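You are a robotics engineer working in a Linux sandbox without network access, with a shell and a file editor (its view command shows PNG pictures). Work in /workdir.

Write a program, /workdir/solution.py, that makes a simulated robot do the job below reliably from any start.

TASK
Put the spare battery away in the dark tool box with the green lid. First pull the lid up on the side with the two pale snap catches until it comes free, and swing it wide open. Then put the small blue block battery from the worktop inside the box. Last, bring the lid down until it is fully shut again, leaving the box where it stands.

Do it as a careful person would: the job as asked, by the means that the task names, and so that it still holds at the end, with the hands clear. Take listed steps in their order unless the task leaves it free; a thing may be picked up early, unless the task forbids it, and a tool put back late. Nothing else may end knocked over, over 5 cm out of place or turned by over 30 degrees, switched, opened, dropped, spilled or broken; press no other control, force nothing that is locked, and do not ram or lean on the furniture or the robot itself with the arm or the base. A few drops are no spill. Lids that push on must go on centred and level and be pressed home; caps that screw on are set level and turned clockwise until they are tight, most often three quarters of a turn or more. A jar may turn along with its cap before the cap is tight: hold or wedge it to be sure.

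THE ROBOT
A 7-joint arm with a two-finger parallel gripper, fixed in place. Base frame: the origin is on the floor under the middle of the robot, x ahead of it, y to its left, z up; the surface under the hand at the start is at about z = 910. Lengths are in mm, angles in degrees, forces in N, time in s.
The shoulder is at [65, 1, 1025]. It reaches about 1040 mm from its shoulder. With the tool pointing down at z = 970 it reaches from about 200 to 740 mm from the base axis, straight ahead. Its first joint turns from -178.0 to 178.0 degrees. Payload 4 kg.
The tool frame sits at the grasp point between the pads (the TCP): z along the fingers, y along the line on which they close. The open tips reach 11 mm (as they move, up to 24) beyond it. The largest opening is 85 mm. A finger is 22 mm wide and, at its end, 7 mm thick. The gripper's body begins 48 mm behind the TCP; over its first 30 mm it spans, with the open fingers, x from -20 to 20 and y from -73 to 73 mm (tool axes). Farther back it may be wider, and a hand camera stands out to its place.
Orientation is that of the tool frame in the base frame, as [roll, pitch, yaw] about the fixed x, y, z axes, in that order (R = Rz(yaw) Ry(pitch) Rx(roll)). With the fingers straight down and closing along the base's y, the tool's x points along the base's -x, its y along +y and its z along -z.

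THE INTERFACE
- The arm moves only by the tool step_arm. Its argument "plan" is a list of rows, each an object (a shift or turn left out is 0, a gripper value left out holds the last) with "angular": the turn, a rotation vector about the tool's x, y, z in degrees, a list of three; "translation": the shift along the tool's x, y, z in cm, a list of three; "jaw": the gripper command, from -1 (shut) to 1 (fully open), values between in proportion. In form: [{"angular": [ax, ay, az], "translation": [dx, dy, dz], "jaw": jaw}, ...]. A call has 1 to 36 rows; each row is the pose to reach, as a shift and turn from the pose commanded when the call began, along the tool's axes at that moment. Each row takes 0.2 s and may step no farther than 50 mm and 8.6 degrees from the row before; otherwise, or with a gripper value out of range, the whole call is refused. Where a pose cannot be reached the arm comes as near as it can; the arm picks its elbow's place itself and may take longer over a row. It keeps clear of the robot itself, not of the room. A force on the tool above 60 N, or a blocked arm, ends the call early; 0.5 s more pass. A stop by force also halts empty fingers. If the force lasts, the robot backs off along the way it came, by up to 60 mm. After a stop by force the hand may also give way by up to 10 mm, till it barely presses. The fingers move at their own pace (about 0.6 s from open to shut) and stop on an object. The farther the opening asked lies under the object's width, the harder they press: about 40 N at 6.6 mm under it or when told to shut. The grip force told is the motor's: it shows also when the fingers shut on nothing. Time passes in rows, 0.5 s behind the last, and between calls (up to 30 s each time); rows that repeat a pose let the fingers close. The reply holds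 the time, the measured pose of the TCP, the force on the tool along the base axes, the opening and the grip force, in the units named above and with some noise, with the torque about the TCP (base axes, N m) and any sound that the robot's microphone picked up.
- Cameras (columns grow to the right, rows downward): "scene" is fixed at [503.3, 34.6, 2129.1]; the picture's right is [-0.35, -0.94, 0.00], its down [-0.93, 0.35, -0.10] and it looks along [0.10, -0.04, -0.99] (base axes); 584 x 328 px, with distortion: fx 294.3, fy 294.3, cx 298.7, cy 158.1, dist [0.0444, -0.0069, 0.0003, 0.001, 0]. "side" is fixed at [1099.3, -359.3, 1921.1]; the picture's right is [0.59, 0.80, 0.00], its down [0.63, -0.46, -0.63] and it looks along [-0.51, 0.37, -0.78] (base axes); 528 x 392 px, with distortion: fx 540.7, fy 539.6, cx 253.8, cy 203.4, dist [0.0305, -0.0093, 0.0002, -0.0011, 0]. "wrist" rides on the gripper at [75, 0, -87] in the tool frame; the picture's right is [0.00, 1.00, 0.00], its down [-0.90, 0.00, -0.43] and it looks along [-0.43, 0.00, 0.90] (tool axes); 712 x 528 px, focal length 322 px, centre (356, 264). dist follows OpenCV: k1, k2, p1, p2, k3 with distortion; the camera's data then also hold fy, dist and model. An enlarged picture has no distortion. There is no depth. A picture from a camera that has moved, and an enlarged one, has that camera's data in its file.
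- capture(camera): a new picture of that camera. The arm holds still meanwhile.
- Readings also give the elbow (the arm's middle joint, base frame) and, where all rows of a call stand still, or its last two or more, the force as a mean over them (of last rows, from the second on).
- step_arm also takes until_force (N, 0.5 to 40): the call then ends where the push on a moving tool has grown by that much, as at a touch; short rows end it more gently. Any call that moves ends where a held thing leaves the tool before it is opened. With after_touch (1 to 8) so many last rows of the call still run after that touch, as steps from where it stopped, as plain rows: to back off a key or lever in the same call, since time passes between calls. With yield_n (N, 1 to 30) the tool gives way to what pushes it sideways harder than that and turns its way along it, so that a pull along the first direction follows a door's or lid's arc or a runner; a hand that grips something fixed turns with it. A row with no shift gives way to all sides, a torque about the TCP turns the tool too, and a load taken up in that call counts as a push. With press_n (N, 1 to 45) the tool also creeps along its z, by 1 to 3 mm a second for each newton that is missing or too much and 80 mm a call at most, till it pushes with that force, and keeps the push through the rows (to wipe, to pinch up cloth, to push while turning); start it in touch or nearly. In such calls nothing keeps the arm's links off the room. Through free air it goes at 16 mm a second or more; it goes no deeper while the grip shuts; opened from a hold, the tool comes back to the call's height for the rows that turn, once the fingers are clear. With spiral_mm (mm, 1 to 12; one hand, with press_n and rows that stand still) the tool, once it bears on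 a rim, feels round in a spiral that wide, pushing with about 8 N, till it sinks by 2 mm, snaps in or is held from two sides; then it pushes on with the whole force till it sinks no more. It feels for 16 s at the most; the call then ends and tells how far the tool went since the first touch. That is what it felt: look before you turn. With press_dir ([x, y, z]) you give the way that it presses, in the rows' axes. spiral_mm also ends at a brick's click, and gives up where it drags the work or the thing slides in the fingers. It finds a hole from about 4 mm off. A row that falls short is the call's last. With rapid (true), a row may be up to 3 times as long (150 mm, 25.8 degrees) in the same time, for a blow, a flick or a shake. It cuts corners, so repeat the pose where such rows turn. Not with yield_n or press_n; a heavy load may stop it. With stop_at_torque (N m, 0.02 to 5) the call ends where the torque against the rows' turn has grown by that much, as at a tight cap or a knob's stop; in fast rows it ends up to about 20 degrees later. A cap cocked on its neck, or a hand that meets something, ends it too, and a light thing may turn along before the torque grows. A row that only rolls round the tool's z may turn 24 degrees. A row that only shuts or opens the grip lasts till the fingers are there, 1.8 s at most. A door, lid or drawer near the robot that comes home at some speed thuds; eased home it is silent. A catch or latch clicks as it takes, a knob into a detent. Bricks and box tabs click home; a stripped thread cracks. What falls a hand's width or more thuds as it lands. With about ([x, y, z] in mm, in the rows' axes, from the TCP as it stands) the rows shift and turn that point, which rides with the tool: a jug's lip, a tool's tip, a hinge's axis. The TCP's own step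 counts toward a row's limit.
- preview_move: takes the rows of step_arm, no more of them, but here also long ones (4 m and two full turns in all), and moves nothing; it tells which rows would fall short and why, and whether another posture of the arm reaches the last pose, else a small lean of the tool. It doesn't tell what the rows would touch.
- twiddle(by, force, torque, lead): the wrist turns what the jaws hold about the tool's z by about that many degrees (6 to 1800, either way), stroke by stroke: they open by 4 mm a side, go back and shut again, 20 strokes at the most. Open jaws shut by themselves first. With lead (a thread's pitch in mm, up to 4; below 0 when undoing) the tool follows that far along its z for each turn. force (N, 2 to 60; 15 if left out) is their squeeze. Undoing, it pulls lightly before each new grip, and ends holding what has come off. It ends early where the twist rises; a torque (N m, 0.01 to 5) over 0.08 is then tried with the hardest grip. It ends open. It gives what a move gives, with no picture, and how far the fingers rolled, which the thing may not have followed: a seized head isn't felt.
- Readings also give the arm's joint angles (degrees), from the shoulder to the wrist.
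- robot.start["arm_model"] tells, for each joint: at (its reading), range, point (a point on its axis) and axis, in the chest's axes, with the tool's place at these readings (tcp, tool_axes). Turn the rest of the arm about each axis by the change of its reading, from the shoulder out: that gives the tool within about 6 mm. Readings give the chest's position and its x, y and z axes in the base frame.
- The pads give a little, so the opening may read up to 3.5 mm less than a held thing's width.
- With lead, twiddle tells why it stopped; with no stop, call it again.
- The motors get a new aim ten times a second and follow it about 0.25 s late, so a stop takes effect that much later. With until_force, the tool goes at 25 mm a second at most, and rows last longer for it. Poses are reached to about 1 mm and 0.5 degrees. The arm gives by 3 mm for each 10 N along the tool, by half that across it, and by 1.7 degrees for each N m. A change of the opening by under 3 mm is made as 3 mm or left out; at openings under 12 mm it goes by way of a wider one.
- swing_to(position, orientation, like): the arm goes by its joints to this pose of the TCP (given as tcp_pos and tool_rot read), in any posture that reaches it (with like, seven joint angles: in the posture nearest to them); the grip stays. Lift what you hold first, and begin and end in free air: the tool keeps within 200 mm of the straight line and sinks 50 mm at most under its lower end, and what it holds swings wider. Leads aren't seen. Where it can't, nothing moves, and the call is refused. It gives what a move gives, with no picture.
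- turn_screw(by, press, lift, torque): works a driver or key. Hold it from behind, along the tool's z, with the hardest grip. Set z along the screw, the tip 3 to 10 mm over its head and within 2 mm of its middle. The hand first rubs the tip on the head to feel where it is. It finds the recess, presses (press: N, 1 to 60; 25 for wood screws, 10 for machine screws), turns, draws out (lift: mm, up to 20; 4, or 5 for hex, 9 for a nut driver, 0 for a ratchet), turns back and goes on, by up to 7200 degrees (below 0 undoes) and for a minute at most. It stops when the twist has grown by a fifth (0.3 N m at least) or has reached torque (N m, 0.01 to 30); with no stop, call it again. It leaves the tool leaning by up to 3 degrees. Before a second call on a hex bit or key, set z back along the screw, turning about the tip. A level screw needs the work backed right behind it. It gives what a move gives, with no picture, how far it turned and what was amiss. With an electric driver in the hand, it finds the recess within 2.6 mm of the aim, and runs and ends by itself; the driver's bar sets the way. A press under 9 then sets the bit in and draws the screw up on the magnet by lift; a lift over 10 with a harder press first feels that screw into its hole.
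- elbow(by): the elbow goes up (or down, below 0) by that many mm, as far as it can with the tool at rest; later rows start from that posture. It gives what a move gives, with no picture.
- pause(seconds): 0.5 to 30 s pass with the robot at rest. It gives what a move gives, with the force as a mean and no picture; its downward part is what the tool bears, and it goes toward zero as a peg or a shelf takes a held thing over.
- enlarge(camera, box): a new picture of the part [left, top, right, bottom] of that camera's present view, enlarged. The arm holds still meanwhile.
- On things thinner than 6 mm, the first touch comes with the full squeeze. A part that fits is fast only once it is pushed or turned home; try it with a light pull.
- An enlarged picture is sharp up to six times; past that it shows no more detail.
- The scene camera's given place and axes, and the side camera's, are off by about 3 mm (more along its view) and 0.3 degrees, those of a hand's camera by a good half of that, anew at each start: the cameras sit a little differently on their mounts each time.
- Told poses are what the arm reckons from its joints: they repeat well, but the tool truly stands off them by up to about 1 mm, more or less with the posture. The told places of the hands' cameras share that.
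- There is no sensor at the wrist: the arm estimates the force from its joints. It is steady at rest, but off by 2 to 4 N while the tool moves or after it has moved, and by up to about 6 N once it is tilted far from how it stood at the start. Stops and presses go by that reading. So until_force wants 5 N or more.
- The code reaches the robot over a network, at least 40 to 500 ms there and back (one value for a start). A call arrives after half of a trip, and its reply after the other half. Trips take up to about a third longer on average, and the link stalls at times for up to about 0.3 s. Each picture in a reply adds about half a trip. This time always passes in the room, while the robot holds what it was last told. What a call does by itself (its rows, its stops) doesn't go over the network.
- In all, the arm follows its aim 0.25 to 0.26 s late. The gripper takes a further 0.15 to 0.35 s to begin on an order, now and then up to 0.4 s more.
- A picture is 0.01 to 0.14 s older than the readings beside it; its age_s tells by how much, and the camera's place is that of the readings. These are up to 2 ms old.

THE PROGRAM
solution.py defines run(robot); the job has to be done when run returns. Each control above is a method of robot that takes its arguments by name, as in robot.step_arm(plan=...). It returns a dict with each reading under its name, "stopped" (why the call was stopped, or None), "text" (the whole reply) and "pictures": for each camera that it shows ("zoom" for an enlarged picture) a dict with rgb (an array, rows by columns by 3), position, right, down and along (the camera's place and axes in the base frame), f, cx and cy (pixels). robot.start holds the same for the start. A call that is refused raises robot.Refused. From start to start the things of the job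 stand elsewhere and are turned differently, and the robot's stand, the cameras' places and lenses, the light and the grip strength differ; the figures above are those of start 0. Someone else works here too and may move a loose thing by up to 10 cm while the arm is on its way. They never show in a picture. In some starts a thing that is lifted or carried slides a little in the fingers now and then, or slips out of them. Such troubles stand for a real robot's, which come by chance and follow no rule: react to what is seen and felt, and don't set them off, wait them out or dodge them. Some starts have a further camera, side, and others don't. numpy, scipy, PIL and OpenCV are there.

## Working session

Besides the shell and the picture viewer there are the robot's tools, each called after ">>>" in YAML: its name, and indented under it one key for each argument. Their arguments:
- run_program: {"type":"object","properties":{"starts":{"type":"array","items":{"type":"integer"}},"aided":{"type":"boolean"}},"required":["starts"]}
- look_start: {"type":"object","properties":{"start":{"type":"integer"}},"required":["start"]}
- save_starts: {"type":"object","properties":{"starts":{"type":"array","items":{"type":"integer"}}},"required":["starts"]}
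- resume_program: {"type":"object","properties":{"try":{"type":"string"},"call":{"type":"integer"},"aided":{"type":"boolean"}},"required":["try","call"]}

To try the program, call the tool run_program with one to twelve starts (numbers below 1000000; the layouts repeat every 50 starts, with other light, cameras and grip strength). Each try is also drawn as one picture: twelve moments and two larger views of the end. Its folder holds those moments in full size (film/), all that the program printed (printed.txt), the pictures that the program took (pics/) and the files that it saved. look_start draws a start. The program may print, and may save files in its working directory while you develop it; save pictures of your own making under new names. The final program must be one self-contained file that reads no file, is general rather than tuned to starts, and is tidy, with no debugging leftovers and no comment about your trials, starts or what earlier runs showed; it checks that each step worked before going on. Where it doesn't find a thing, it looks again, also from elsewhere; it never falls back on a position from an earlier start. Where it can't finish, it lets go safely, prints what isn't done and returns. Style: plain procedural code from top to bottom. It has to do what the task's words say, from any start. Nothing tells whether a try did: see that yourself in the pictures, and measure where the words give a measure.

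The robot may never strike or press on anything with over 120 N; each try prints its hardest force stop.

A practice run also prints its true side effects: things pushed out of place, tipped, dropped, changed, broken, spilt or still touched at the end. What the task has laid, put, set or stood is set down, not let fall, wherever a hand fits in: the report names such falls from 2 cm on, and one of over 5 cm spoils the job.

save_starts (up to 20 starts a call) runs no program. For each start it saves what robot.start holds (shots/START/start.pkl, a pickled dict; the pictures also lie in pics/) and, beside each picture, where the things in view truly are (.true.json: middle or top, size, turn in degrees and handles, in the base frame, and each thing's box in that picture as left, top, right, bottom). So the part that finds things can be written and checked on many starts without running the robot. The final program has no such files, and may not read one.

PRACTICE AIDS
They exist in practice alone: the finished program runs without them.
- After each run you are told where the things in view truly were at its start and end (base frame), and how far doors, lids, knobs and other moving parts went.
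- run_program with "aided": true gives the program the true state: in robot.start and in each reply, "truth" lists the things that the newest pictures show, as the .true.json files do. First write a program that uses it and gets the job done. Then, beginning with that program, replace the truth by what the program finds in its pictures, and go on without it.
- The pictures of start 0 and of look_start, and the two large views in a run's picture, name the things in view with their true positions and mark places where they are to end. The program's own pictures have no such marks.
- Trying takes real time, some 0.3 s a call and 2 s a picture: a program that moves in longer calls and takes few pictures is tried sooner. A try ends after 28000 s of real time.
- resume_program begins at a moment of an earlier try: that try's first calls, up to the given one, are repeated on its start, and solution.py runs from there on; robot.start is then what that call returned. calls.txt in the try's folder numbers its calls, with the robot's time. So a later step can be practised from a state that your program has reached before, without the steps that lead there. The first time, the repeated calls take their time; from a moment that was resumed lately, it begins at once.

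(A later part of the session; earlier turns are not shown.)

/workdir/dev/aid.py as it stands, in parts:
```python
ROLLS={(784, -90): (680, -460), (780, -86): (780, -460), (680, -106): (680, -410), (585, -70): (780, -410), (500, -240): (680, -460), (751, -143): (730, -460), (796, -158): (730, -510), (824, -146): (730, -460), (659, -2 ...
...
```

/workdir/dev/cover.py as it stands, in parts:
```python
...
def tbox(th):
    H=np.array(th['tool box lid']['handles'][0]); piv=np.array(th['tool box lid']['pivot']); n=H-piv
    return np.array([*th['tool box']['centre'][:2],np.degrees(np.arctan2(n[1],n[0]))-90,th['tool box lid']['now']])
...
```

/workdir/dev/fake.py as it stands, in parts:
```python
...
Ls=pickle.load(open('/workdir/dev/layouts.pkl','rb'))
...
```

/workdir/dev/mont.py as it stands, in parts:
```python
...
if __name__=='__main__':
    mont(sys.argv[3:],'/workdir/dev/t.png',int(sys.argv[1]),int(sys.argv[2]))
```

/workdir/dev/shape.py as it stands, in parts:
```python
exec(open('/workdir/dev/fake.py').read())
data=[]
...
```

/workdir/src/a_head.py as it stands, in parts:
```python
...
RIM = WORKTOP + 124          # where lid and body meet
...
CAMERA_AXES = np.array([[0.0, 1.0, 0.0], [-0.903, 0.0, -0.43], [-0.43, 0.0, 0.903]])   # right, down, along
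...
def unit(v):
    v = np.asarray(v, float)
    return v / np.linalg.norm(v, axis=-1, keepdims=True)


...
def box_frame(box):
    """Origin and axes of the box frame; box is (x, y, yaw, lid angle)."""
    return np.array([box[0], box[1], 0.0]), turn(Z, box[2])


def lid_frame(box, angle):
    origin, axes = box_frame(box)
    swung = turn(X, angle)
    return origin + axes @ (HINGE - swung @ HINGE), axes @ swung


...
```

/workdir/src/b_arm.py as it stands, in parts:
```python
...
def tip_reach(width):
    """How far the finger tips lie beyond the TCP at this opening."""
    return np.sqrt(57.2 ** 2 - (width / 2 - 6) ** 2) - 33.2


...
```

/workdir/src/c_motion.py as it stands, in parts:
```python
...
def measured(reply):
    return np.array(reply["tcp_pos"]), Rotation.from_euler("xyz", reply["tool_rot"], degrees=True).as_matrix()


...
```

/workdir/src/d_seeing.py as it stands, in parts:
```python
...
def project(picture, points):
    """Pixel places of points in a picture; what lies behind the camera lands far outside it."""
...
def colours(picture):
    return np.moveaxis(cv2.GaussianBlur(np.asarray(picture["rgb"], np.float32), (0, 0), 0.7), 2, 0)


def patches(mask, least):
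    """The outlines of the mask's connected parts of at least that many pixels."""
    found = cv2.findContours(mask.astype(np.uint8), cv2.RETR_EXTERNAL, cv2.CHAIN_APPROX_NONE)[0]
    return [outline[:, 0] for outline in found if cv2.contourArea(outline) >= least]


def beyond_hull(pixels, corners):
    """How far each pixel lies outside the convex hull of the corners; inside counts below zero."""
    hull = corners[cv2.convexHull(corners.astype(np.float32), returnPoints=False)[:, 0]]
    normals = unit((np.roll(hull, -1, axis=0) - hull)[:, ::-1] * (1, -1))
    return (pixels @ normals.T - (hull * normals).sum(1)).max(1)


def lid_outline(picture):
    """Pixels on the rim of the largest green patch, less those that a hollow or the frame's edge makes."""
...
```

```bash
cd /workdir && cat > dev/data.py <<'EOF'
exec(open('/workdir/dev/fake.py').read())
D={}
for f in sorted(glob.glob('/workdir/runs/01[456]_*/out.pkl')):
    i=int(f.split('start')[1].split('/')[0]); D[i]={e['tag']:e for e in pickle.load(open(f,'rb'))}
D=dict(sorted(D.items()))
def TB(i): return tbox(list(Ls[i]['th'].values()))
def TR(i):
    b=TB(i); return np.array(ROLLS[min(ROLLS,key=lambda k:np.hypot(*(b[:2]-k)))],float)
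def sheet(tiles,cols,out='/workdir/dev/t.png'):
    tiles=list(tiles)
    while len(tiles)%cols: tiles.append(tiles[0]*0)
    cv2.imwrite(out,np.vstack([np.hstack(tiles[k:k+cols]) for k in range(0,len(tiles),cols)]))
def bgr(pic,label=''):
    im=np.array(pic['rgb'])[...,::-1].copy(); cv2.putText(im,str(label),(5,20),0,0.7,(0,255,255),2); return im
EOF
cat > dev/show.py <<'EOF'
exec(open('/workdir/dev/data.py').read())
tag,key=sys.argv[1:3]; lo,hi=map(int,sys.argv[3:5]); s=float(sys.argv[5])
sheet([cv2.resize(bgr(D[i][tag][key],i)[:int(sys.argv[7]) if len(sys.argv)>7 else 999],None,fx=s,fy=s,interpolation=cv2.INTER_AREA) for i in range(lo,hi) if tag in D[i]],int(sys.argv[6]))
EOF
python3 dev/show.py survey pic 0 20 0.7 4 400
```

```text
(no output)
```

View /workdir/dev/t.png

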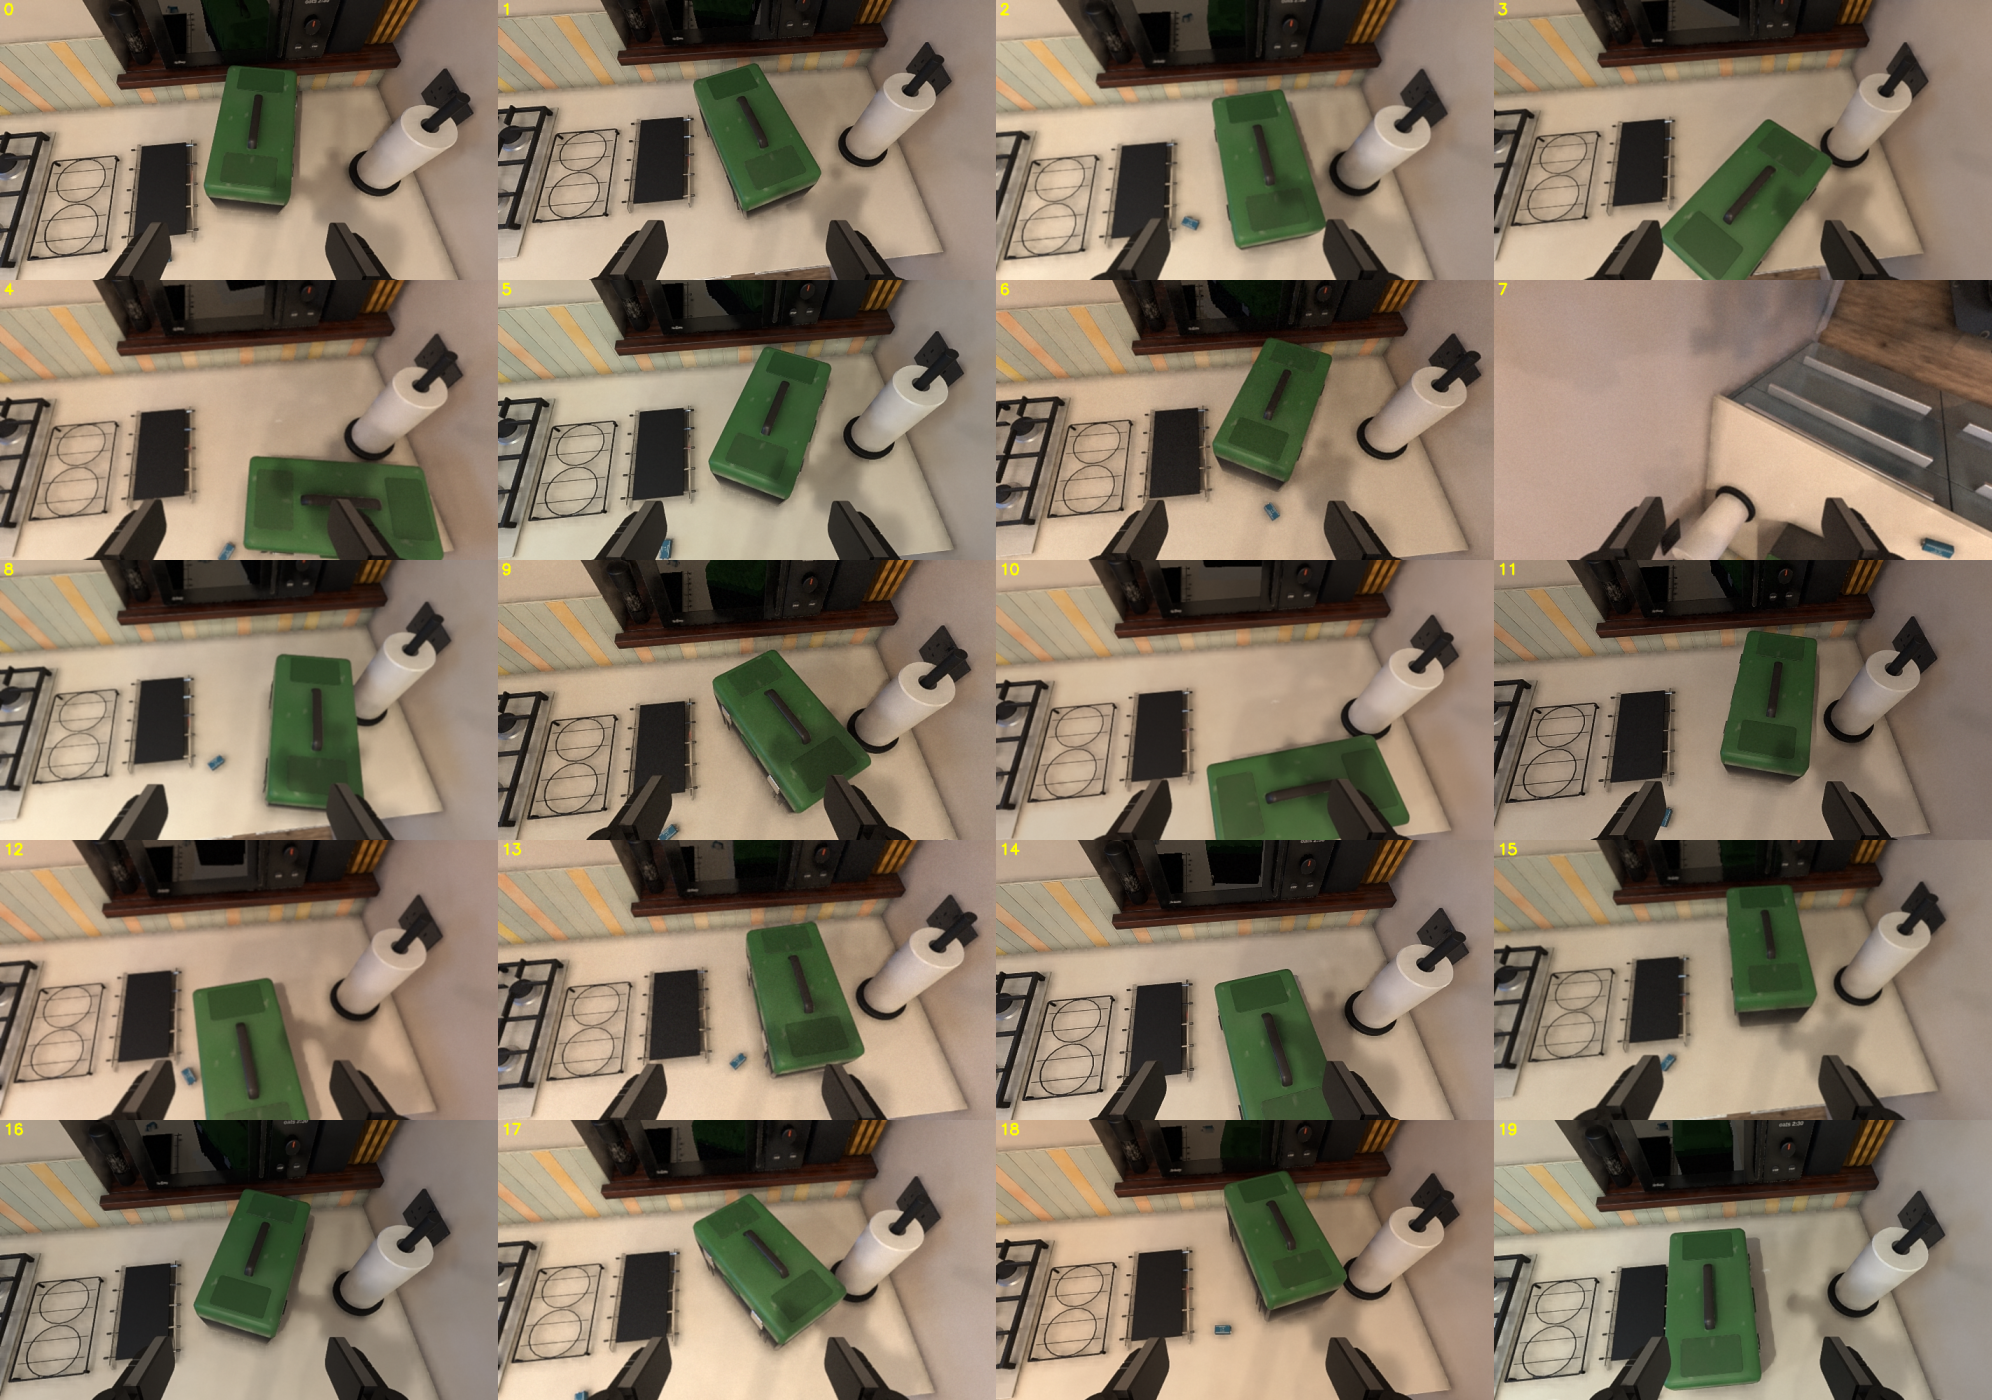

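```bash
cd /workdir && python3 dev/show.py front pic 0 30 0.56 5 340; cp dev/t.png dev/t2.png; python3 dev/show.py back pic 0 30 0.56 5 340
```

```text
(no output)
```

View /workdir/dev/t2.png

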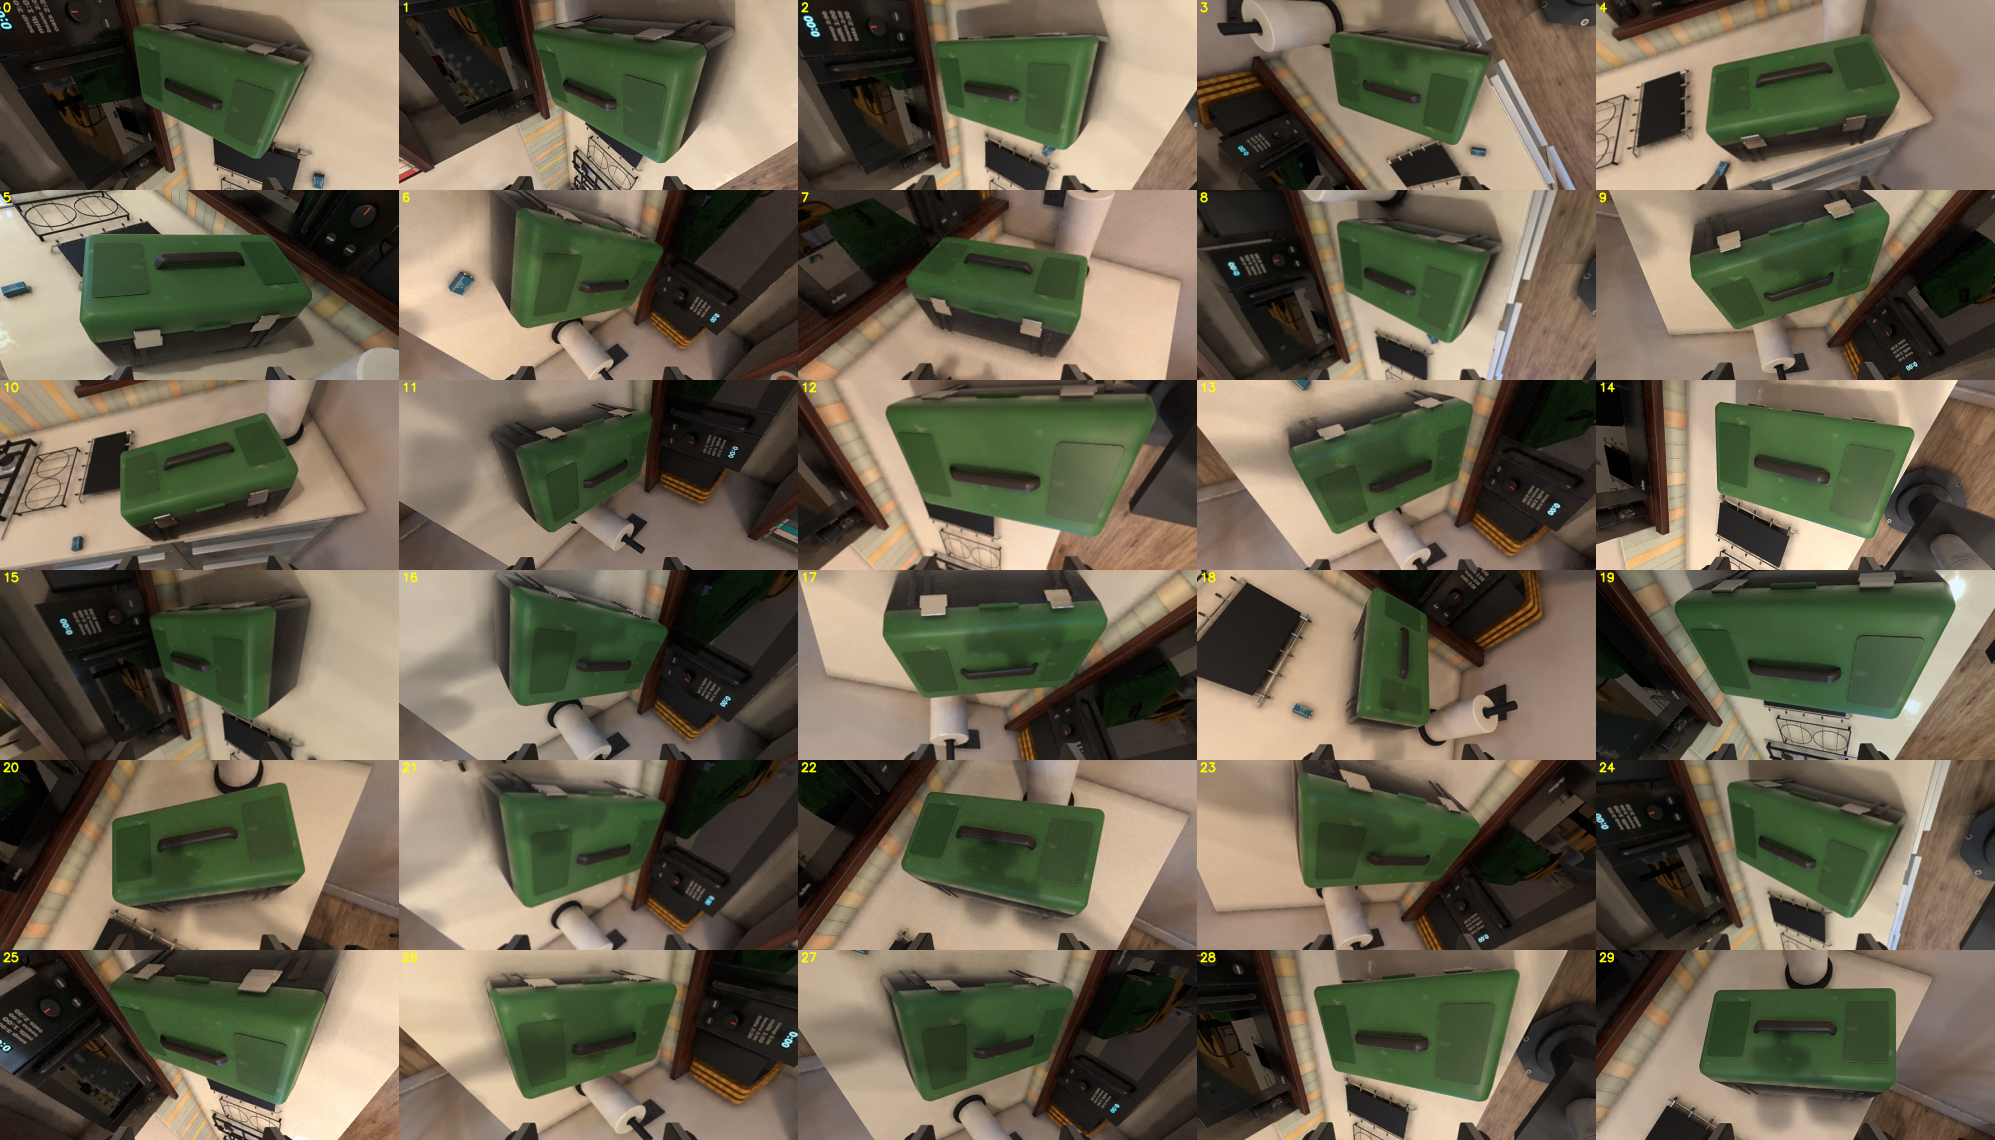

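View /workdir/dev/t.png

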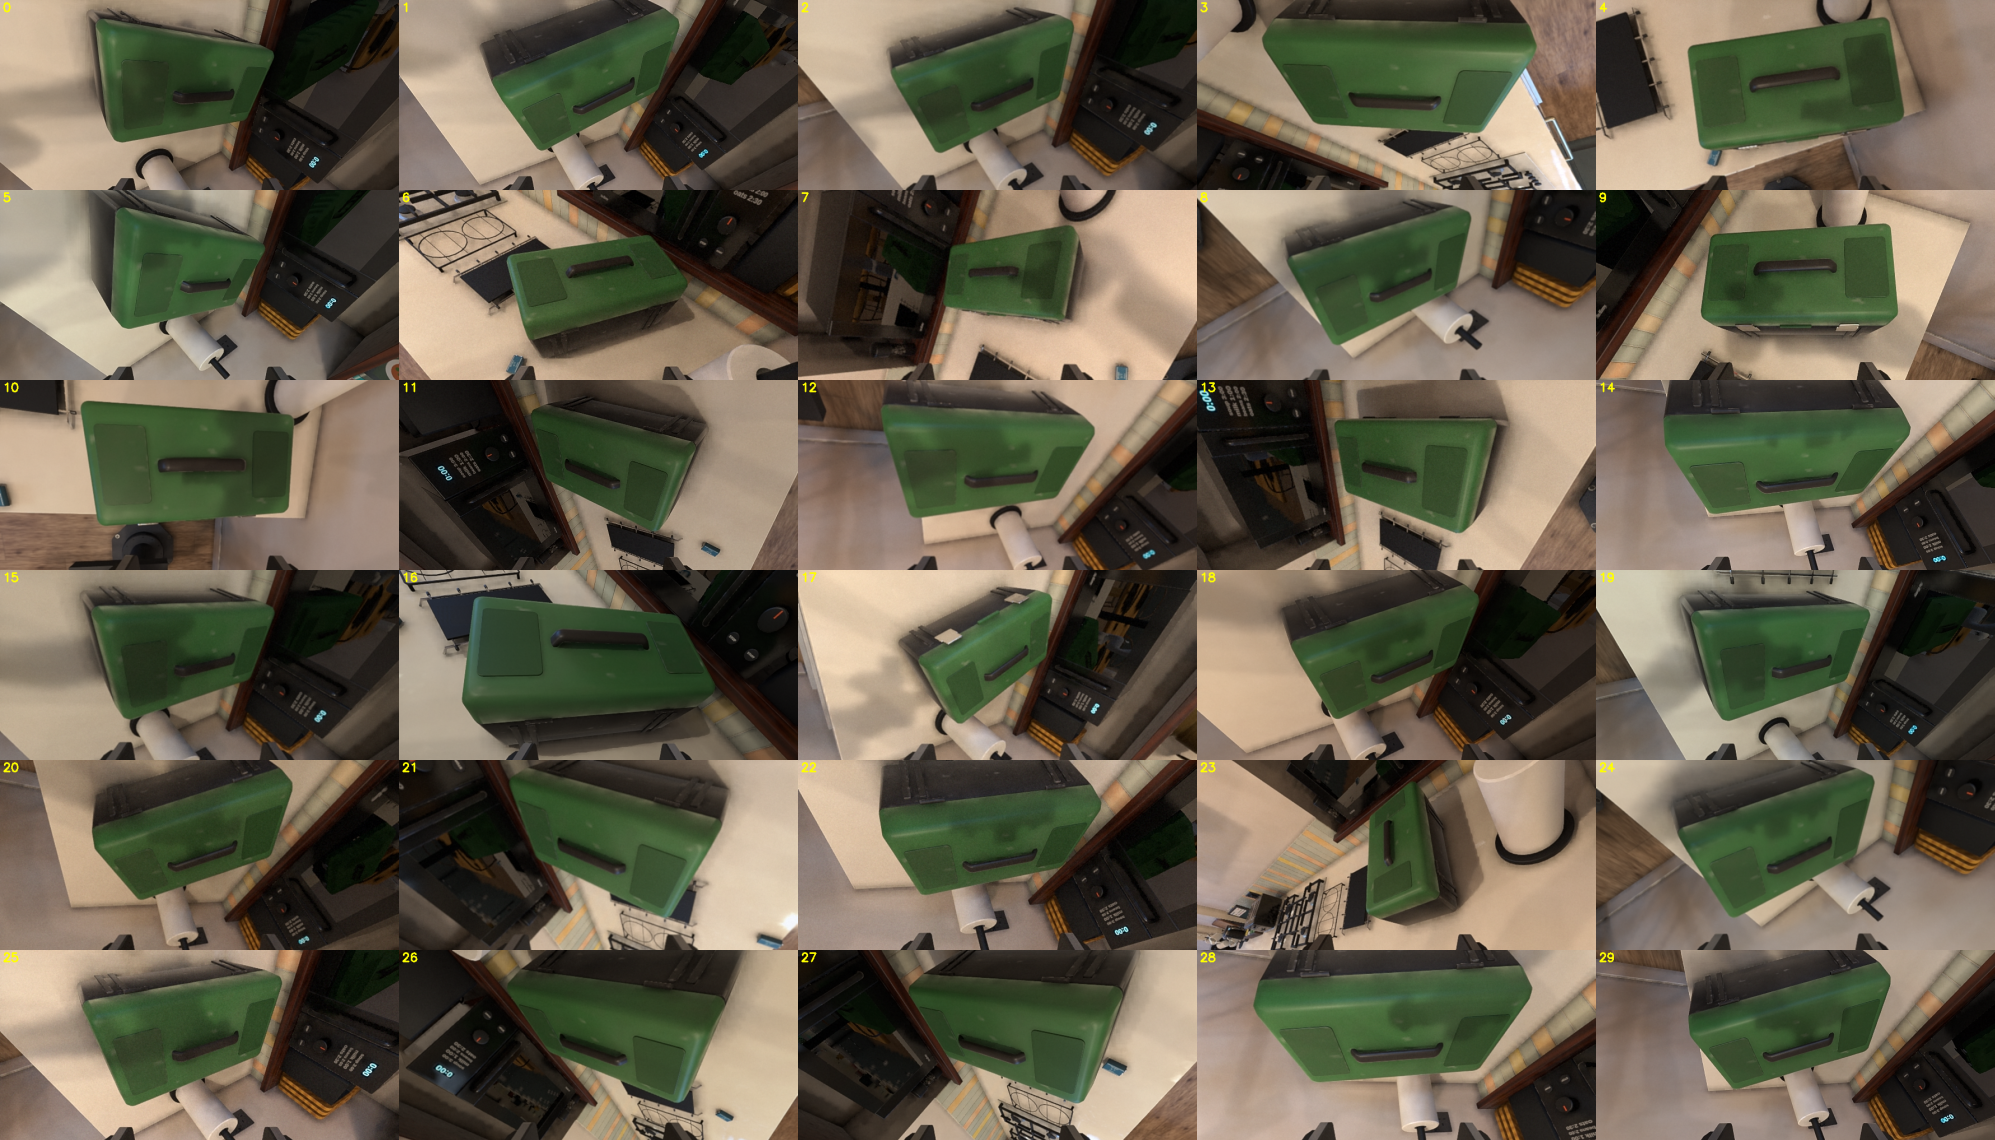

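```bash
cd /workdir && cat > dev/shape.py <<'EOF'
exec(open('/workdir/dev/data.py').read())
data=[]
for f in sorted(glob.glob('runs/013_*/out.pkl')):
    for e in pickle.load(open(f,'rb')):
        if e['tag'] in ('half','open'):
            try: data.append((f[5:-8],e['tag'],e['pic'],tbox(e['truth'])))
            except KeyError: pass
for i in D:
    for t in ('front','back'): data.append((i,t,D[i][t]['pic'],TB(i)))
def shape(p):
    a0,b0,z1,a1,b1,z2,s,r0,r1,zr=p
    lv=[(a0,b0,zr,r0)]+[(a1-s*(1-np.cos(t)),b1-s*(1-np.cos(t)),z1+(z2-z1)*np.sin(t),r1) for t in np.radians([0,22,45,68,90])]
    t=np.radians(np.linspace(0,90,5))
    return np.array([[sx*(a-r+r*np.cos(k)),sy*(b-r+r*np.sin(k)),RIM+z] for a,b,z,r in lv for k in t for sx in(1,-1) for sy in (1,-1)])
use=[]
for run,tag,pic,b in data:
    o=lid_outline(pic)
    if len(o)>100: use.append((run,tag,pic,b,o))
p0=np.array([198,102,35,198,102,52,13,10,13,0.])
def res1(P,pic,b,o):
    O,A=lid_frame(b,b[3]); return (beyond_hull(o,project(pic,O+P@A.T))+0.5)
use=[u for u in use if np.median(np.abs(res1(shape(p0),*u[2:])))<6]
print(len(use),len(data))
p=p0; d=np.zeros((len(use),3))
for it in range(6):
    P=shape(p)
    for k,u in enumerate(use):
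        d[k]=least_squares(lambda x:np.r_[res1(P,u[2],u[3]+[*x,0],u[4])],d[k],loss='cauchy',f_scale=1).x
    def res(x):
        P=shape(x); return np.concatenate([res1(P,u[2],u[3]+[*(d[k]*0.6),0],u[4]) for k,u in enumerate(use)])
    p=least_squares(res,p,loss='cauchy',f_scale=1,max_nfev=10).x; print(p.round(1),d.std(0),np.abs(d).max(0))
P=shape(p); tiles=[]
for k,(run,tag,pic,b,o) in enumerate(use):
    e=res1(P,pic,b+[*d[k],0],o); A=box_frame(b)[1][:2,:2]
    print(run,tag,b.round(1),(d[k][:2]@A).round(1),d[k][2].round(1),len(o),(np.abs(e)<1).mean().round(2),np.median(e).round(2))
EOF
time python3 dev/shape.py
```

```text
67 67
[196.   98.3  34.8 198.  101.6  53.8  13.5   0.5  11.9  -3.2] [3.2 4.1 0.5] [15.4  8.5  1.7]
[195.2  97.1  35.3 197.8 101.4  54.3  13.1   0.   11.7  -3.7] [2.8 3.1 0.5] [12.8  6.8  1.7]
[194.7  96.6  35.5 197.7 101.3  54.7  12.9   0.1  11.7  -3.8] [2.7 2.8 0.5] [11.7  6.1  1.7]
[194.5  96.3  35.6 197.6 101.3  54.8  12.8  -0.   11.7  -3.8] [2.7 2.7 0.5] [11.1  5.7  1.8]
[194.3  96.1  35.7 197.5 101.3  54.9  12.7  -0.   11.8  -3.8] [2.6 2.6 0.5] [10.7  5.7  1.8]
[194.2  96.   35.7 197.5 101.3  55.   12.7  -0.   11.8  -3.8] [2.6 2.6 0.5] [10.5  5.9  1.8]
013_start10 half [ 492.  -167.  -265.1   69.7] [ 4.4 -1.9] -0.3 273 0.75 0.32
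013_start10 open [ 492.  -167.  -265.1  105. ] [-1.4  3. ] 0.0 247 0.79 0.0
013_start17 half [ 742.  -115.    29.9   67.7] [2.7 3.3] -0.3 202 0.61 -0.21
013_start17 open [ 742.  -115.    29.9  105. ] [-0.8 -1.6] -0.1 245 0.6 0.48
013_start26 open [ 667.  -150.   -14.7  104.2] [-1.9 -0.8] 0.3 192 0.79 -0.06
013_start28 open [ 557.  -175.  -169.7  105. ] [-5.5 -1. ] 1.4 215 0.6 -0.48
013_start4 open [ 500.  -240.    80.3  105. ] [ 5.  -3.5] -0.2 246 0.63 -0.1
0 front [ 784.   -90.  -192.8   -0. ] [ 1.1 -4.6] -0.1 203 0.53 0.35
0 back [ 784.   -90.  -192.8   -0. ] [-1.8  3.8] 0.2 184 0.77 0.16
1 front [ 780.   -86.  -163.7   -0. ] [-1.9 -2.5] -0.3 175 0.45 -0.29
1 back [ 780.   -86.  -163.7   -0. ] [ 1.1 -4.1] 0.1 261 0.78 0.37
2 front [ 680.  -106.  -175.2   -0. ] [-2.5 -1.3] 0.1 245 0.6 -0.47
2 back [ 680.  -106.  -175.2   -0. ] [-1.   0.7] -0.9 225 0.56 -0.62
3 front [585.  -70.  -45.4  -0. ] [-0.2  2.5] 0.0 204 0.74 0.13
3 back [585.  -70.  -45.4  -0. ] [1.1 3. ] 1.3 298 0.44 0.58
4 front [ 500.  -240.    80.2   -0. ] [-0.1 -0.7] -0.5 221 0.66 0.56
4 back [ 500.  -240.    80.2   -0. ] [-0.7 -2.5] -0.2 311 0.5 0.98
5 front [ 751.  -143.  -207.2   -0. ] [ 3.3 -3.5] 0.2 255 0.51 0.93
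5 back [ 751.  -143.  -207.2   -0. ] [2.6 0.6] 0.2 193 0.62 0.35
6 front [ 796. -158.  -28.   -0.] [ 3.2 -2.4] -0.1 161 0.72 -0.02
6 back [ 796. -158.  -28.   -0.] [ 0.2 -2.7] -0.0 207 0.56 -0.33
7 front [ 824.  -146.    13.6   -0. ] [-1.4 -1.2] -0.8 211 0.6 0.33
7 back [ 824.  -146.    13.6   -0. ] [ 3.6 -1.7] -0.8 211 0.78 -0.18
8 front [ 659.  -225.  -191.6   -0. ] [-2.  -2.1] -0.1 197 0.72 0.29
8 back [ 659.  -225.  -191.6   -0. ] [ 2.1 -0.6] -0.4 235 0.78 -0.1
9 front [ 668. -155.   26.   -0.] [1.1 3.5] -0.3 205 0.61 -0.38
9 back [ 668. -155.   26.   -0.] [ 0.1 -0.5] 0.0 321 0.74 -0.62
10 front [ 491.  -167.  -265.2   -0. ] [-0.9  4.3] 0.4 217 0.65 -0.17
10 back [ 491.  -167.  -265.2   -0. ] [-2.   1.7] 0.2 361 0.84 0.2
11 front [ 752.  -150.   -15.8   -0. ] [1.9 0.7] -0.1 158 0.63 -0.08
11 back [ 752.  -150.   -15.8   -0. ] [0.  4.1] 0.5 215 0.72 -0.19
12 front [ 529.   -40.  -175.2   -0. ] [ 2.2 -3. ] 0.6 382 0.59 -0.53
12 back [ 529.   -40.  -175.2   -0. ] [-1.9  3. ] -0.5 237 0.57 -0.48
13 front [ 707.  -200.     3.8   -0. ] [-1.4 -3. ] -0.2 202 0.79 0.12
13 back [ 707.  -200.     3.8   -0. ] [5.5 3.1] 0.1 249 0.81 -0.02
14 front [ 548.  -117.  -171.9   -0. ] [-0.8 -0.7] 0.1 302 0.65 0.76
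14 back [ 548.  -117.  -171.9   -0. ] [ 0.3 -2.7] -0.2 336 0.85 0.28
15 front [ 862.  -151.  -181.1   -0. ] [-4.6 -1.5] -0.3 185 0.61 0.49
15 back [ 862.  -151.  -181.1   -0. ] [-2.3 -1.8] -0.6 220 0.68 -0.09
16 front [757.  -95.  -23.8  -0. ] [1.5 1.6] 0.3 165 0.79 -0.12
16 back [757.  -95.  -23.8  -0. ] [0.6 3.7] 0.4 333 0.71 -0.09
17 front [ 741. -114.   30.   -0.] [ 3.2 -1.5] 0.1 242 0.64 0.49
17 back [ 741. -114.   30.   -0.] [ 8.1 -6.9] -0.2 156 0.57 0.62
18 front [ 824.  -171.  -167.8   -0. ] [-2.2  4.4] -0.5 203 0.62 -0.57
18 back [ 824.  -171.  -167.8   -0. ] [-0.1  0.1] -0.6 264 0.66 0.25
19 front [ 642.    23.  -181.1   -0. ] [-1.  -5.4] 0.4 294 0.47 -0.46
19 back [ 642.    23.  -181.1   -0. ] [-1.9  0.5] -1.1 246 0.42 0.41
20 front [ 682. -122. -149.   -0.] [-2.7 -2.6] 0.1 301 0.62 -0.81
20 back [ 682. -122. -149.   -0.] [ 0.1 -6.9] -0.1 227 0.44 -1.19
21 front [788.  -61.  -14.6  -0. ] [0.1 4.4] 0.1 162 0.75 -0.14
21 back [788.  -61.  -14.6  -0. ] [-1.3 -0.1] 1.1 229 0.43 0.8
22 front [ 725.  -208.  -163.4   -0. ] [-2.3 -0.6] -0.3 313 0.86 -0.36
22 back [ 725.  -208.  -163.4   -0. ] [-1.  -5.6] -0.2 298 0.54 -0.87
23 front [811.  -94.    4.8  -0. ] [ 1.7 -2.5] -0.1 191 0.57 -0.3
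23 back [811.  -94.    4.8  -0. ] [ 4.8 -0.1] -0.8 143 0.43 -0.69
24 front [ 604.  -221.  -194.6   -0. ] [-1.4 -3.2] 0.2 221 0.79 0.19
24 back [ 604.  -221.  -194.6   -0. ] [ 4.9 -1.6] -1.4 248 0.41 -0.82
25 front [ 766.  -160.  -184.8   -0. ] [-0.6 -3. ] -1.2 202 0.6 0.46
25 back [ 766.  -160.  -184.8   -0. ] [0.5 1.5] -0.2 238 0.71 -0.29
26 front [ 667.  -150.   -14.7   -0. ] [-0.8  0.8] -0.1 236 0.72 -0.37
26 back [ 667.  -150.   -14.7   -0. ] [-4.6 -2.6] 0.4 246 0.45 -0.73
27 front [ 772.  -107.    -0.5   -0. ] [ 4.3 -3.3] -0.3 188 0.71 0.03
27 back [ 772.  -107.    -0.5   -0. ] [2.6 3.6] 1.8 253 0.44 -0.77
28 front [ 557.  -175.  -169.7   -0. ] [0.3 0.8] 0.3 332 0.66 -0.56
28 back [ 557.  -175.  -169.7   -0. ] [-0.7 -0. ] -0.2 297 0.74 -0.53
29 front [ 599. -173. -157.   -0.] [1.7 2. ] 0.1 299 0.71 0.46
29 back [ 599. -173. -157.   -0.] [ 0.  -3.3] -0.2 263 0.84 0.37
real	0m7.402s
user	0m10.667s
sys	0m0.282s
```

```bash
cd /workdir && python3 - <<'EOF'
s=open('src/d_seeing.py').read()
a=s.index('def beyond_hull')
s=s[:a]+'''def hull_sides(corners):
    """The outward normals of the corners' convex hull, and how far out each side lies."""
    hull = corners[cv2.convexHull(corners.astype(np.float32), returnPoints=False)[:, 0]]
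    normals = unit((np.roll(hull, -1, axis=0) - hull)[:, ::-1] * (1, -1))
    return normals, (hull * normals).sum(1)


def beyond_hull(pixels, corners):
    """How far each pixel lies outside the convex hull of the corners; inside counts below zero."""
    normals, offsets = hull_sides(corners)
    return (pixels @ normals.T - offsets).max(1)


def sample(image, pixels):
    places = np.reshape(pixels, (len(pixels), -1, 2)).astype(np.float32)
    values = cv2.remap(np.ascontiguousarray(image), places, None, cv2.INTER_LINEAR, borderMode=cv2.BORDER_REPLICATE)
    return values.reshape(np.shape(pixels)[:-1] + np.shape(image)[2:])


def sharp_edge(picture, outline):
    """The convex stretches of a patch's outline, each pixel moved to where the colour changes fastest."""
    outline = outline.astype(float)
    normals, offsets = hull_sides(outline)
    depth = outline @ normals.T - offsets
    framed = (outline > 3).all(1) & (outline < np.array(np.shape(picture["rgb"])[1::-1]) - 4).all(1)
    keep = framed & (depth.max(1) > -3)
    if not keep.any():
        return np.zeros((0, 2))
    steps = np.arange(-3.5, 4.6, 0.5)
    lines = outline[keep, None] + steps[:, None] * normals[depth.argmax(1)][keep, None]
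    change = np.linalg.norm(np.gradient(sample(np.dstack(colours(picture)), lines), axis=1), axis=2)
    weights = (change - 0.6 * change.max(1, keepdims=True)).clip(0) + 1e-9
    return (lines * weights[..., None]).sum(1) / weights.sum(1, keepdims=True)


def green_mask(picture):
    red, green, blue = colours(picture)
    excess = green - np.maximum(red, blue * 0.9)
    return cv2.morphologyEx((excess > 3 + 0.1 * green).astype(np.uint8), cv2.MORPH_OPEN, np.ones((3, 3))) * excess


def lid_outline(picture):
    """Pixels on the rim of the largest green patch."""
    green = green_mask(picture)
    outlines = patches(green > 0, 500)
    if not outlines:
        return np.zeros((0, 2))
    outline = max(outlines, key=lambda o: (green * cv2.fillPoly(np.zeros_like(green), [o], 1)).sum())
    return sharp_edge(picture, outline)[::3]

'''
open('src/d_seeing.py','w').write(s)
EOF
sed -i 's/)))+0.5)/)))+0.0)/; s/O+P@A.T))+0.5)/O+P@A.T)))/' dev/shape.py; grep -n "beyond_hull" dev/shape.py; time python3 dev/shape.py | awk 'NR<9 || NR%2==0'
```

```text
21:    O,A=lid_frame(b,b[3]); return (beyond_hull(o,project(pic,O+P@A.T)))
67 67
[197.  101.2  33.7 198.5 102.5  54.9  14.    4.3  12.6  -1.6] [2.9 4.6 0.4] [10.9  9.3  1.6]
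[195.9 100.1  34.2 198.6 102.8  55.6  14.    1.3  13.1  -3.3] [2.7 3.2 0.5] [11.8  6.5  1.7]
[195.5  99.9  34.5 198.5 102.8  55.9  14.    0.3  13.5  -3.5] [2.4 2.8 0.5] [10.1  5.8  1.8]
[195.3  99.8  34.7 198.5 102.8  56.1  14.1   0.   13.6  -3.5] [2.3 2.7 0.5] [9.6 5.6 1.8]
[195.2  99.7  34.8 198.4 102.9  56.1  14.   -0.   13.7  -3.5] [2.3 2.6 0.5] [9.3 5.5 1.8]
[195.2  99.7  34.7 198.4 102.9  56.1  13.9  -0.   13.7  -3.5] [2.3 2.6 0.5] [9.1 5.5 1.8]
013_start10 half [ 492.  -167.  -265.1   69.7] [ 4.3 -1.3] -0.5 273 0.86 0.37
013_start17 half [ 742.  -115.    29.9   67.7] [-1.1  3.2] 0.6 201 0.69 -0.36
013_start26 open [ 667.  -150.   -14.7  104.2] [-2.9 -1.7] 0.2 191 0.8 -0.15
013_start4 open [ 500.  -240.    80.3  105. ] [-0.8 -3.6] 0.0 246 0.57 0.24
0 back [ 784.   -90.  -192.8   -0. ] [-1.7  4.6] 0.1 184 0.79 -0.06
1 back [ 780.   -86.  -163.7   -0. ] [ 1.1 -2.4] 0.2 261 0.87 0.04
2 back [ 680.  -106.  -175.2   -0. ] [-1.6  0.8] -0.6 225 0.63 -0.63
3 back [585.  -70.  -45.4  -0. ] [0. 5.] 1.8 298 0.3 0.52
4 back [ 500.  -240.    80.2   -0. ] [ 2.  -2.6] -0.2 311 0.52 0.84
5 back [ 751.  -143.  -207.2   -0. ] [ 4.3 -0.6] 0.3 193 0.64 0.19
6 back [ 796. -158.  -28.   -0.] [ 0.4 -3.6] -0.2 207 0.72 -0.29
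7 back [ 824.  -146.    13.6   -0. ] [ 0.5 -1.9] -0.5 211 0.71 0.08
8 back [ 659.  -225.  -191.6   -0. ] [ 1.6 -0.2] -0.1 235 0.66 -0.03
9 back [ 668. -155.   26.   -0.] [ 0.1 -0.3] 0.1 321 0.68 -0.4
10 back [ 491.  -167.  -265.2   -0. ] [-2.3  1.7] 0.3 361 0.84 0.27
11 back [ 752.  -150.   -15.8   -0. ] [-0.   5.7] 1.3 215 0.45 -0.51
12 back [ 529.   -40.  -175.2   -0. ] [-2.7  3.7] -0.3 237 0.75 -0.1
13 back [ 707.  -200.     3.8   -0. ] [4.2 2.1] -0.2 249 0.74 0.56
14 back [ 548.  -117.  -171.9   -0. ] [-0.2 -0.8] -0.1 336 0.95 0.03
15 back [ 862.  -151.  -181.1   -0. ] [-1.4 -2. ] -0.5 220 0.54 -0.28
16 back [757.  -95.  -23.8  -0. ] [1.2 2.9] 0.7 333 0.51 -0.95
17 back [ 741. -114.   30.   -0.] [ 6.7 -6.7] 0.0 156 0.52 0.85
18 back [ 824.  -171.  -167.8   -0. ] [ 0.6 -0. ] -0.2 264 0.83 0.23
19 back [ 642.    23.  -181.1   -0. ] [0.2 1.9] -0.1 246 0.84 0.31
20 back [ 682. -122. -149.   -0.] [ 0.8 -6.1] -0.1 227 0.58 -0.92
21 back [788.  -61.  -14.6  -0. ] [-0.5  2. ] 0.8 229 0.35 0.52
22 back [ 725.  -208.  -163.4   -0. ] [-0.8 -4.1] -0.3 298 0.56 -0.66
23 back [811.  -94.    4.8  -0. ] [ 0.1 -0.7] -0.3 143 0.53 -0.69
24 back [ 604.  -221.  -194.6   -0. ] [ 3.9 -1.4] -0.9 248 0.42 -1.01
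25 back [ 766.  -160.  -184.8   -0. ] [0.6 1.9] -0.4 238 0.71 0.03
26 back [ 667.  -150.   -14.7   -0. ] [-3.6 -2.7] 0.1 246 0.36 -1.13
27 back [ 772.  -107.    -0.5   -0. ] [2.9 4.4] 1.8 253 0.31 -1.21
28 back [ 557.  -175.  -169.7   -0. ] [-1.5  0.9] -0.2 297 0.68 -0.67
29 back [ 599. -173. -157.   -0.] [-0.2 -2.4] 0.0 263 0.92 0.29
real	0m7.237s
user	0m10.778s
sys	0m0.257s
```

```bash
cd /workdir && cat > dev/cal.py <<'EOF'
exec(open('/workdir/dev/data.py').read())
tiles=[]
for i in range(0,30):
    s=pickle.load(open(f'shots/{i}/start.pkl','rb')); pic=s['pictures']['wrist']; p,R=measured(s)
    rel=(np.array(pic['position'])-p)@R; ax=np.array([pic[k] for k in('right','down','along')])@R
    rv=Rotation.from_matrix(ax@CAMERA_AXES.T).as_rotvec(degrees=True)
    print(i,rel,rv.round(2),pic['f'],pic['cx'],pic['cy'],s['width'])
    if i<12:
        pic=D[i]['survey']['pic']; p,R=D[i]['survey']['pose']
        im=cv2.resize(bgr(pic)[290:400,150:260],None,fx=4,fy=4,interpolation=cv2.INTER_CUBIC)
        for c in [(x,-42.5-d,tip_reach(85)-z) for x in (-11,11) for d in (0,7) for z in (0,20)]:
            q=(project(pic,p+R@np.array(c))-(150,290)+0.5)*4-0.5; cv2.circle(im,tuple(q.round().astype(int)),2,(0,0,255),-1)
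        tiles.append(im)
sheet(tiles,4)
EOF
python3 dev/cal.py
```

```text
0 [ 74.6  -0.8 -86.6] [-0.1  0.  -0.1] 322.4 356.0 264.0 85.1
1 [ 74.7  -1.  -86.8] [ 0. -0. -0.] 322.4 356.0 264.0 85.2
2 [ 73.9  -0.3 -86.8] [-0.1 -0.   0. ] 322.4 356.0 264.0 85.1
3 [ 73.9   0.9 -86.5] [ 0.1 -0.1 -0. ] 322.4 356.0 264.0 85.2
4 [ 74.6  -0.9 -86.6] [-0.1 -0.  -0.1] 322.4 356.0 264.0 85.3
5 [ 76.   -1.  -86.6] [ 0.1 -0.   0. ] 322.4 356.0 264.0 85.2
6 [ 76.3  -0.5 -86.9] [-0.1  0.  -0. ] 322.4 356.0 264.0 85.2
7 [ 76.3  -1.  -86.5] [0.  0.  0.1] 322.4 356.0 264.0 85.1
8 [ 73.9   0.  -86.8] [ 0.1 -0.  -0.1] 322.4 356.0 264.0 85.3
9 [ 75.1   1.3 -86.6] [ 0.   0.  -0.1] 322.4 356.0 264.0 85.1
10 [ 76.2  -0.8 -86.5] [-0.  -0.   0.1] 322.4 356.0 264.0 85.2
11 [ 75.4   1.  -86.6] [ 0.1 -0.1 -0. ] 322.4 356.0 264.0 85.2
12 [ 75.   -1.3 -86.7] [0. 0. 0.] 322.4 356.0 264.0 85.1
13 [ 74.3   0.2 -87.1] [0.  0.1 0. ] 322.4 356.0 264.0 85.3
14 [ 74.1   0.2 -86.4] [ 0.1 -0.1  0. ] 322.4 356.0 264.0 85.1
15 [ 73.9   0.7 -86.7] [ 0.1 -0.  -0. ] 322.4 356.0 264.0 85.0
16 [ 75.3   1.2 -86.4] [ 0.1 -0.  -0. ] 322.4 356.0 264.0 85.0
17 [ 74.9  -1.2 -86.7] [ 0.1 -0.1 -0.1] 322.4 356.0 264.0 85.2
18 [ 76.2  -0.4 -86.7] [-0.  0. -0.] 322.4 356.0 264.0 85.3
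19 [ 73.9   0.3 -86.5] [ 0.   0.1 -0.1] 322.4 356.0 264.0 85.1
20 [ 76.    0.1 -86.7] [-0.1 -0.  -0. ] 322.4 356.0 264.0 85.1
21 [ 73.6  -0.7 -86.7] [ 0.  -0.1 -0. ] 322.4 356.0 264.0 85.2
22 [ 75.1   1.3 -86.6] [ 0.  -0.1 -0.1] 322.4 356.0 264.0 85.3
23 [ 75.8  -1.2 -86.5] [0. 0. 0.] 322.4 356.0 264.0 85.3
24 [ 75.9   0.8 -86.5] [ 0.   0.1 -0.1] 322.4 356.0 264.0 85.2
25 [ 73.3  -0.2 -86.7] [-0.1 -0.  -0.1] 322.4 356.0 264.0 85.3
26 [ 76.2   0.6 -86.3] [-0.   0.   0.1] 322.4 356.0 264.0 85.3
27 [ 74.2  -0.1 -86.9] [ 0.1  0.  -0.1] 322.4 356.0 264.0 85.3
28 [ 75.8  -0.8 -86.6] [0.2 0.1 0. ] 322.4 356.0 264.0 85.2
29 [ 75.4  -0.8 -86.7] [0. 0. 0.] 322.4 356.0 264.0 85.1
```

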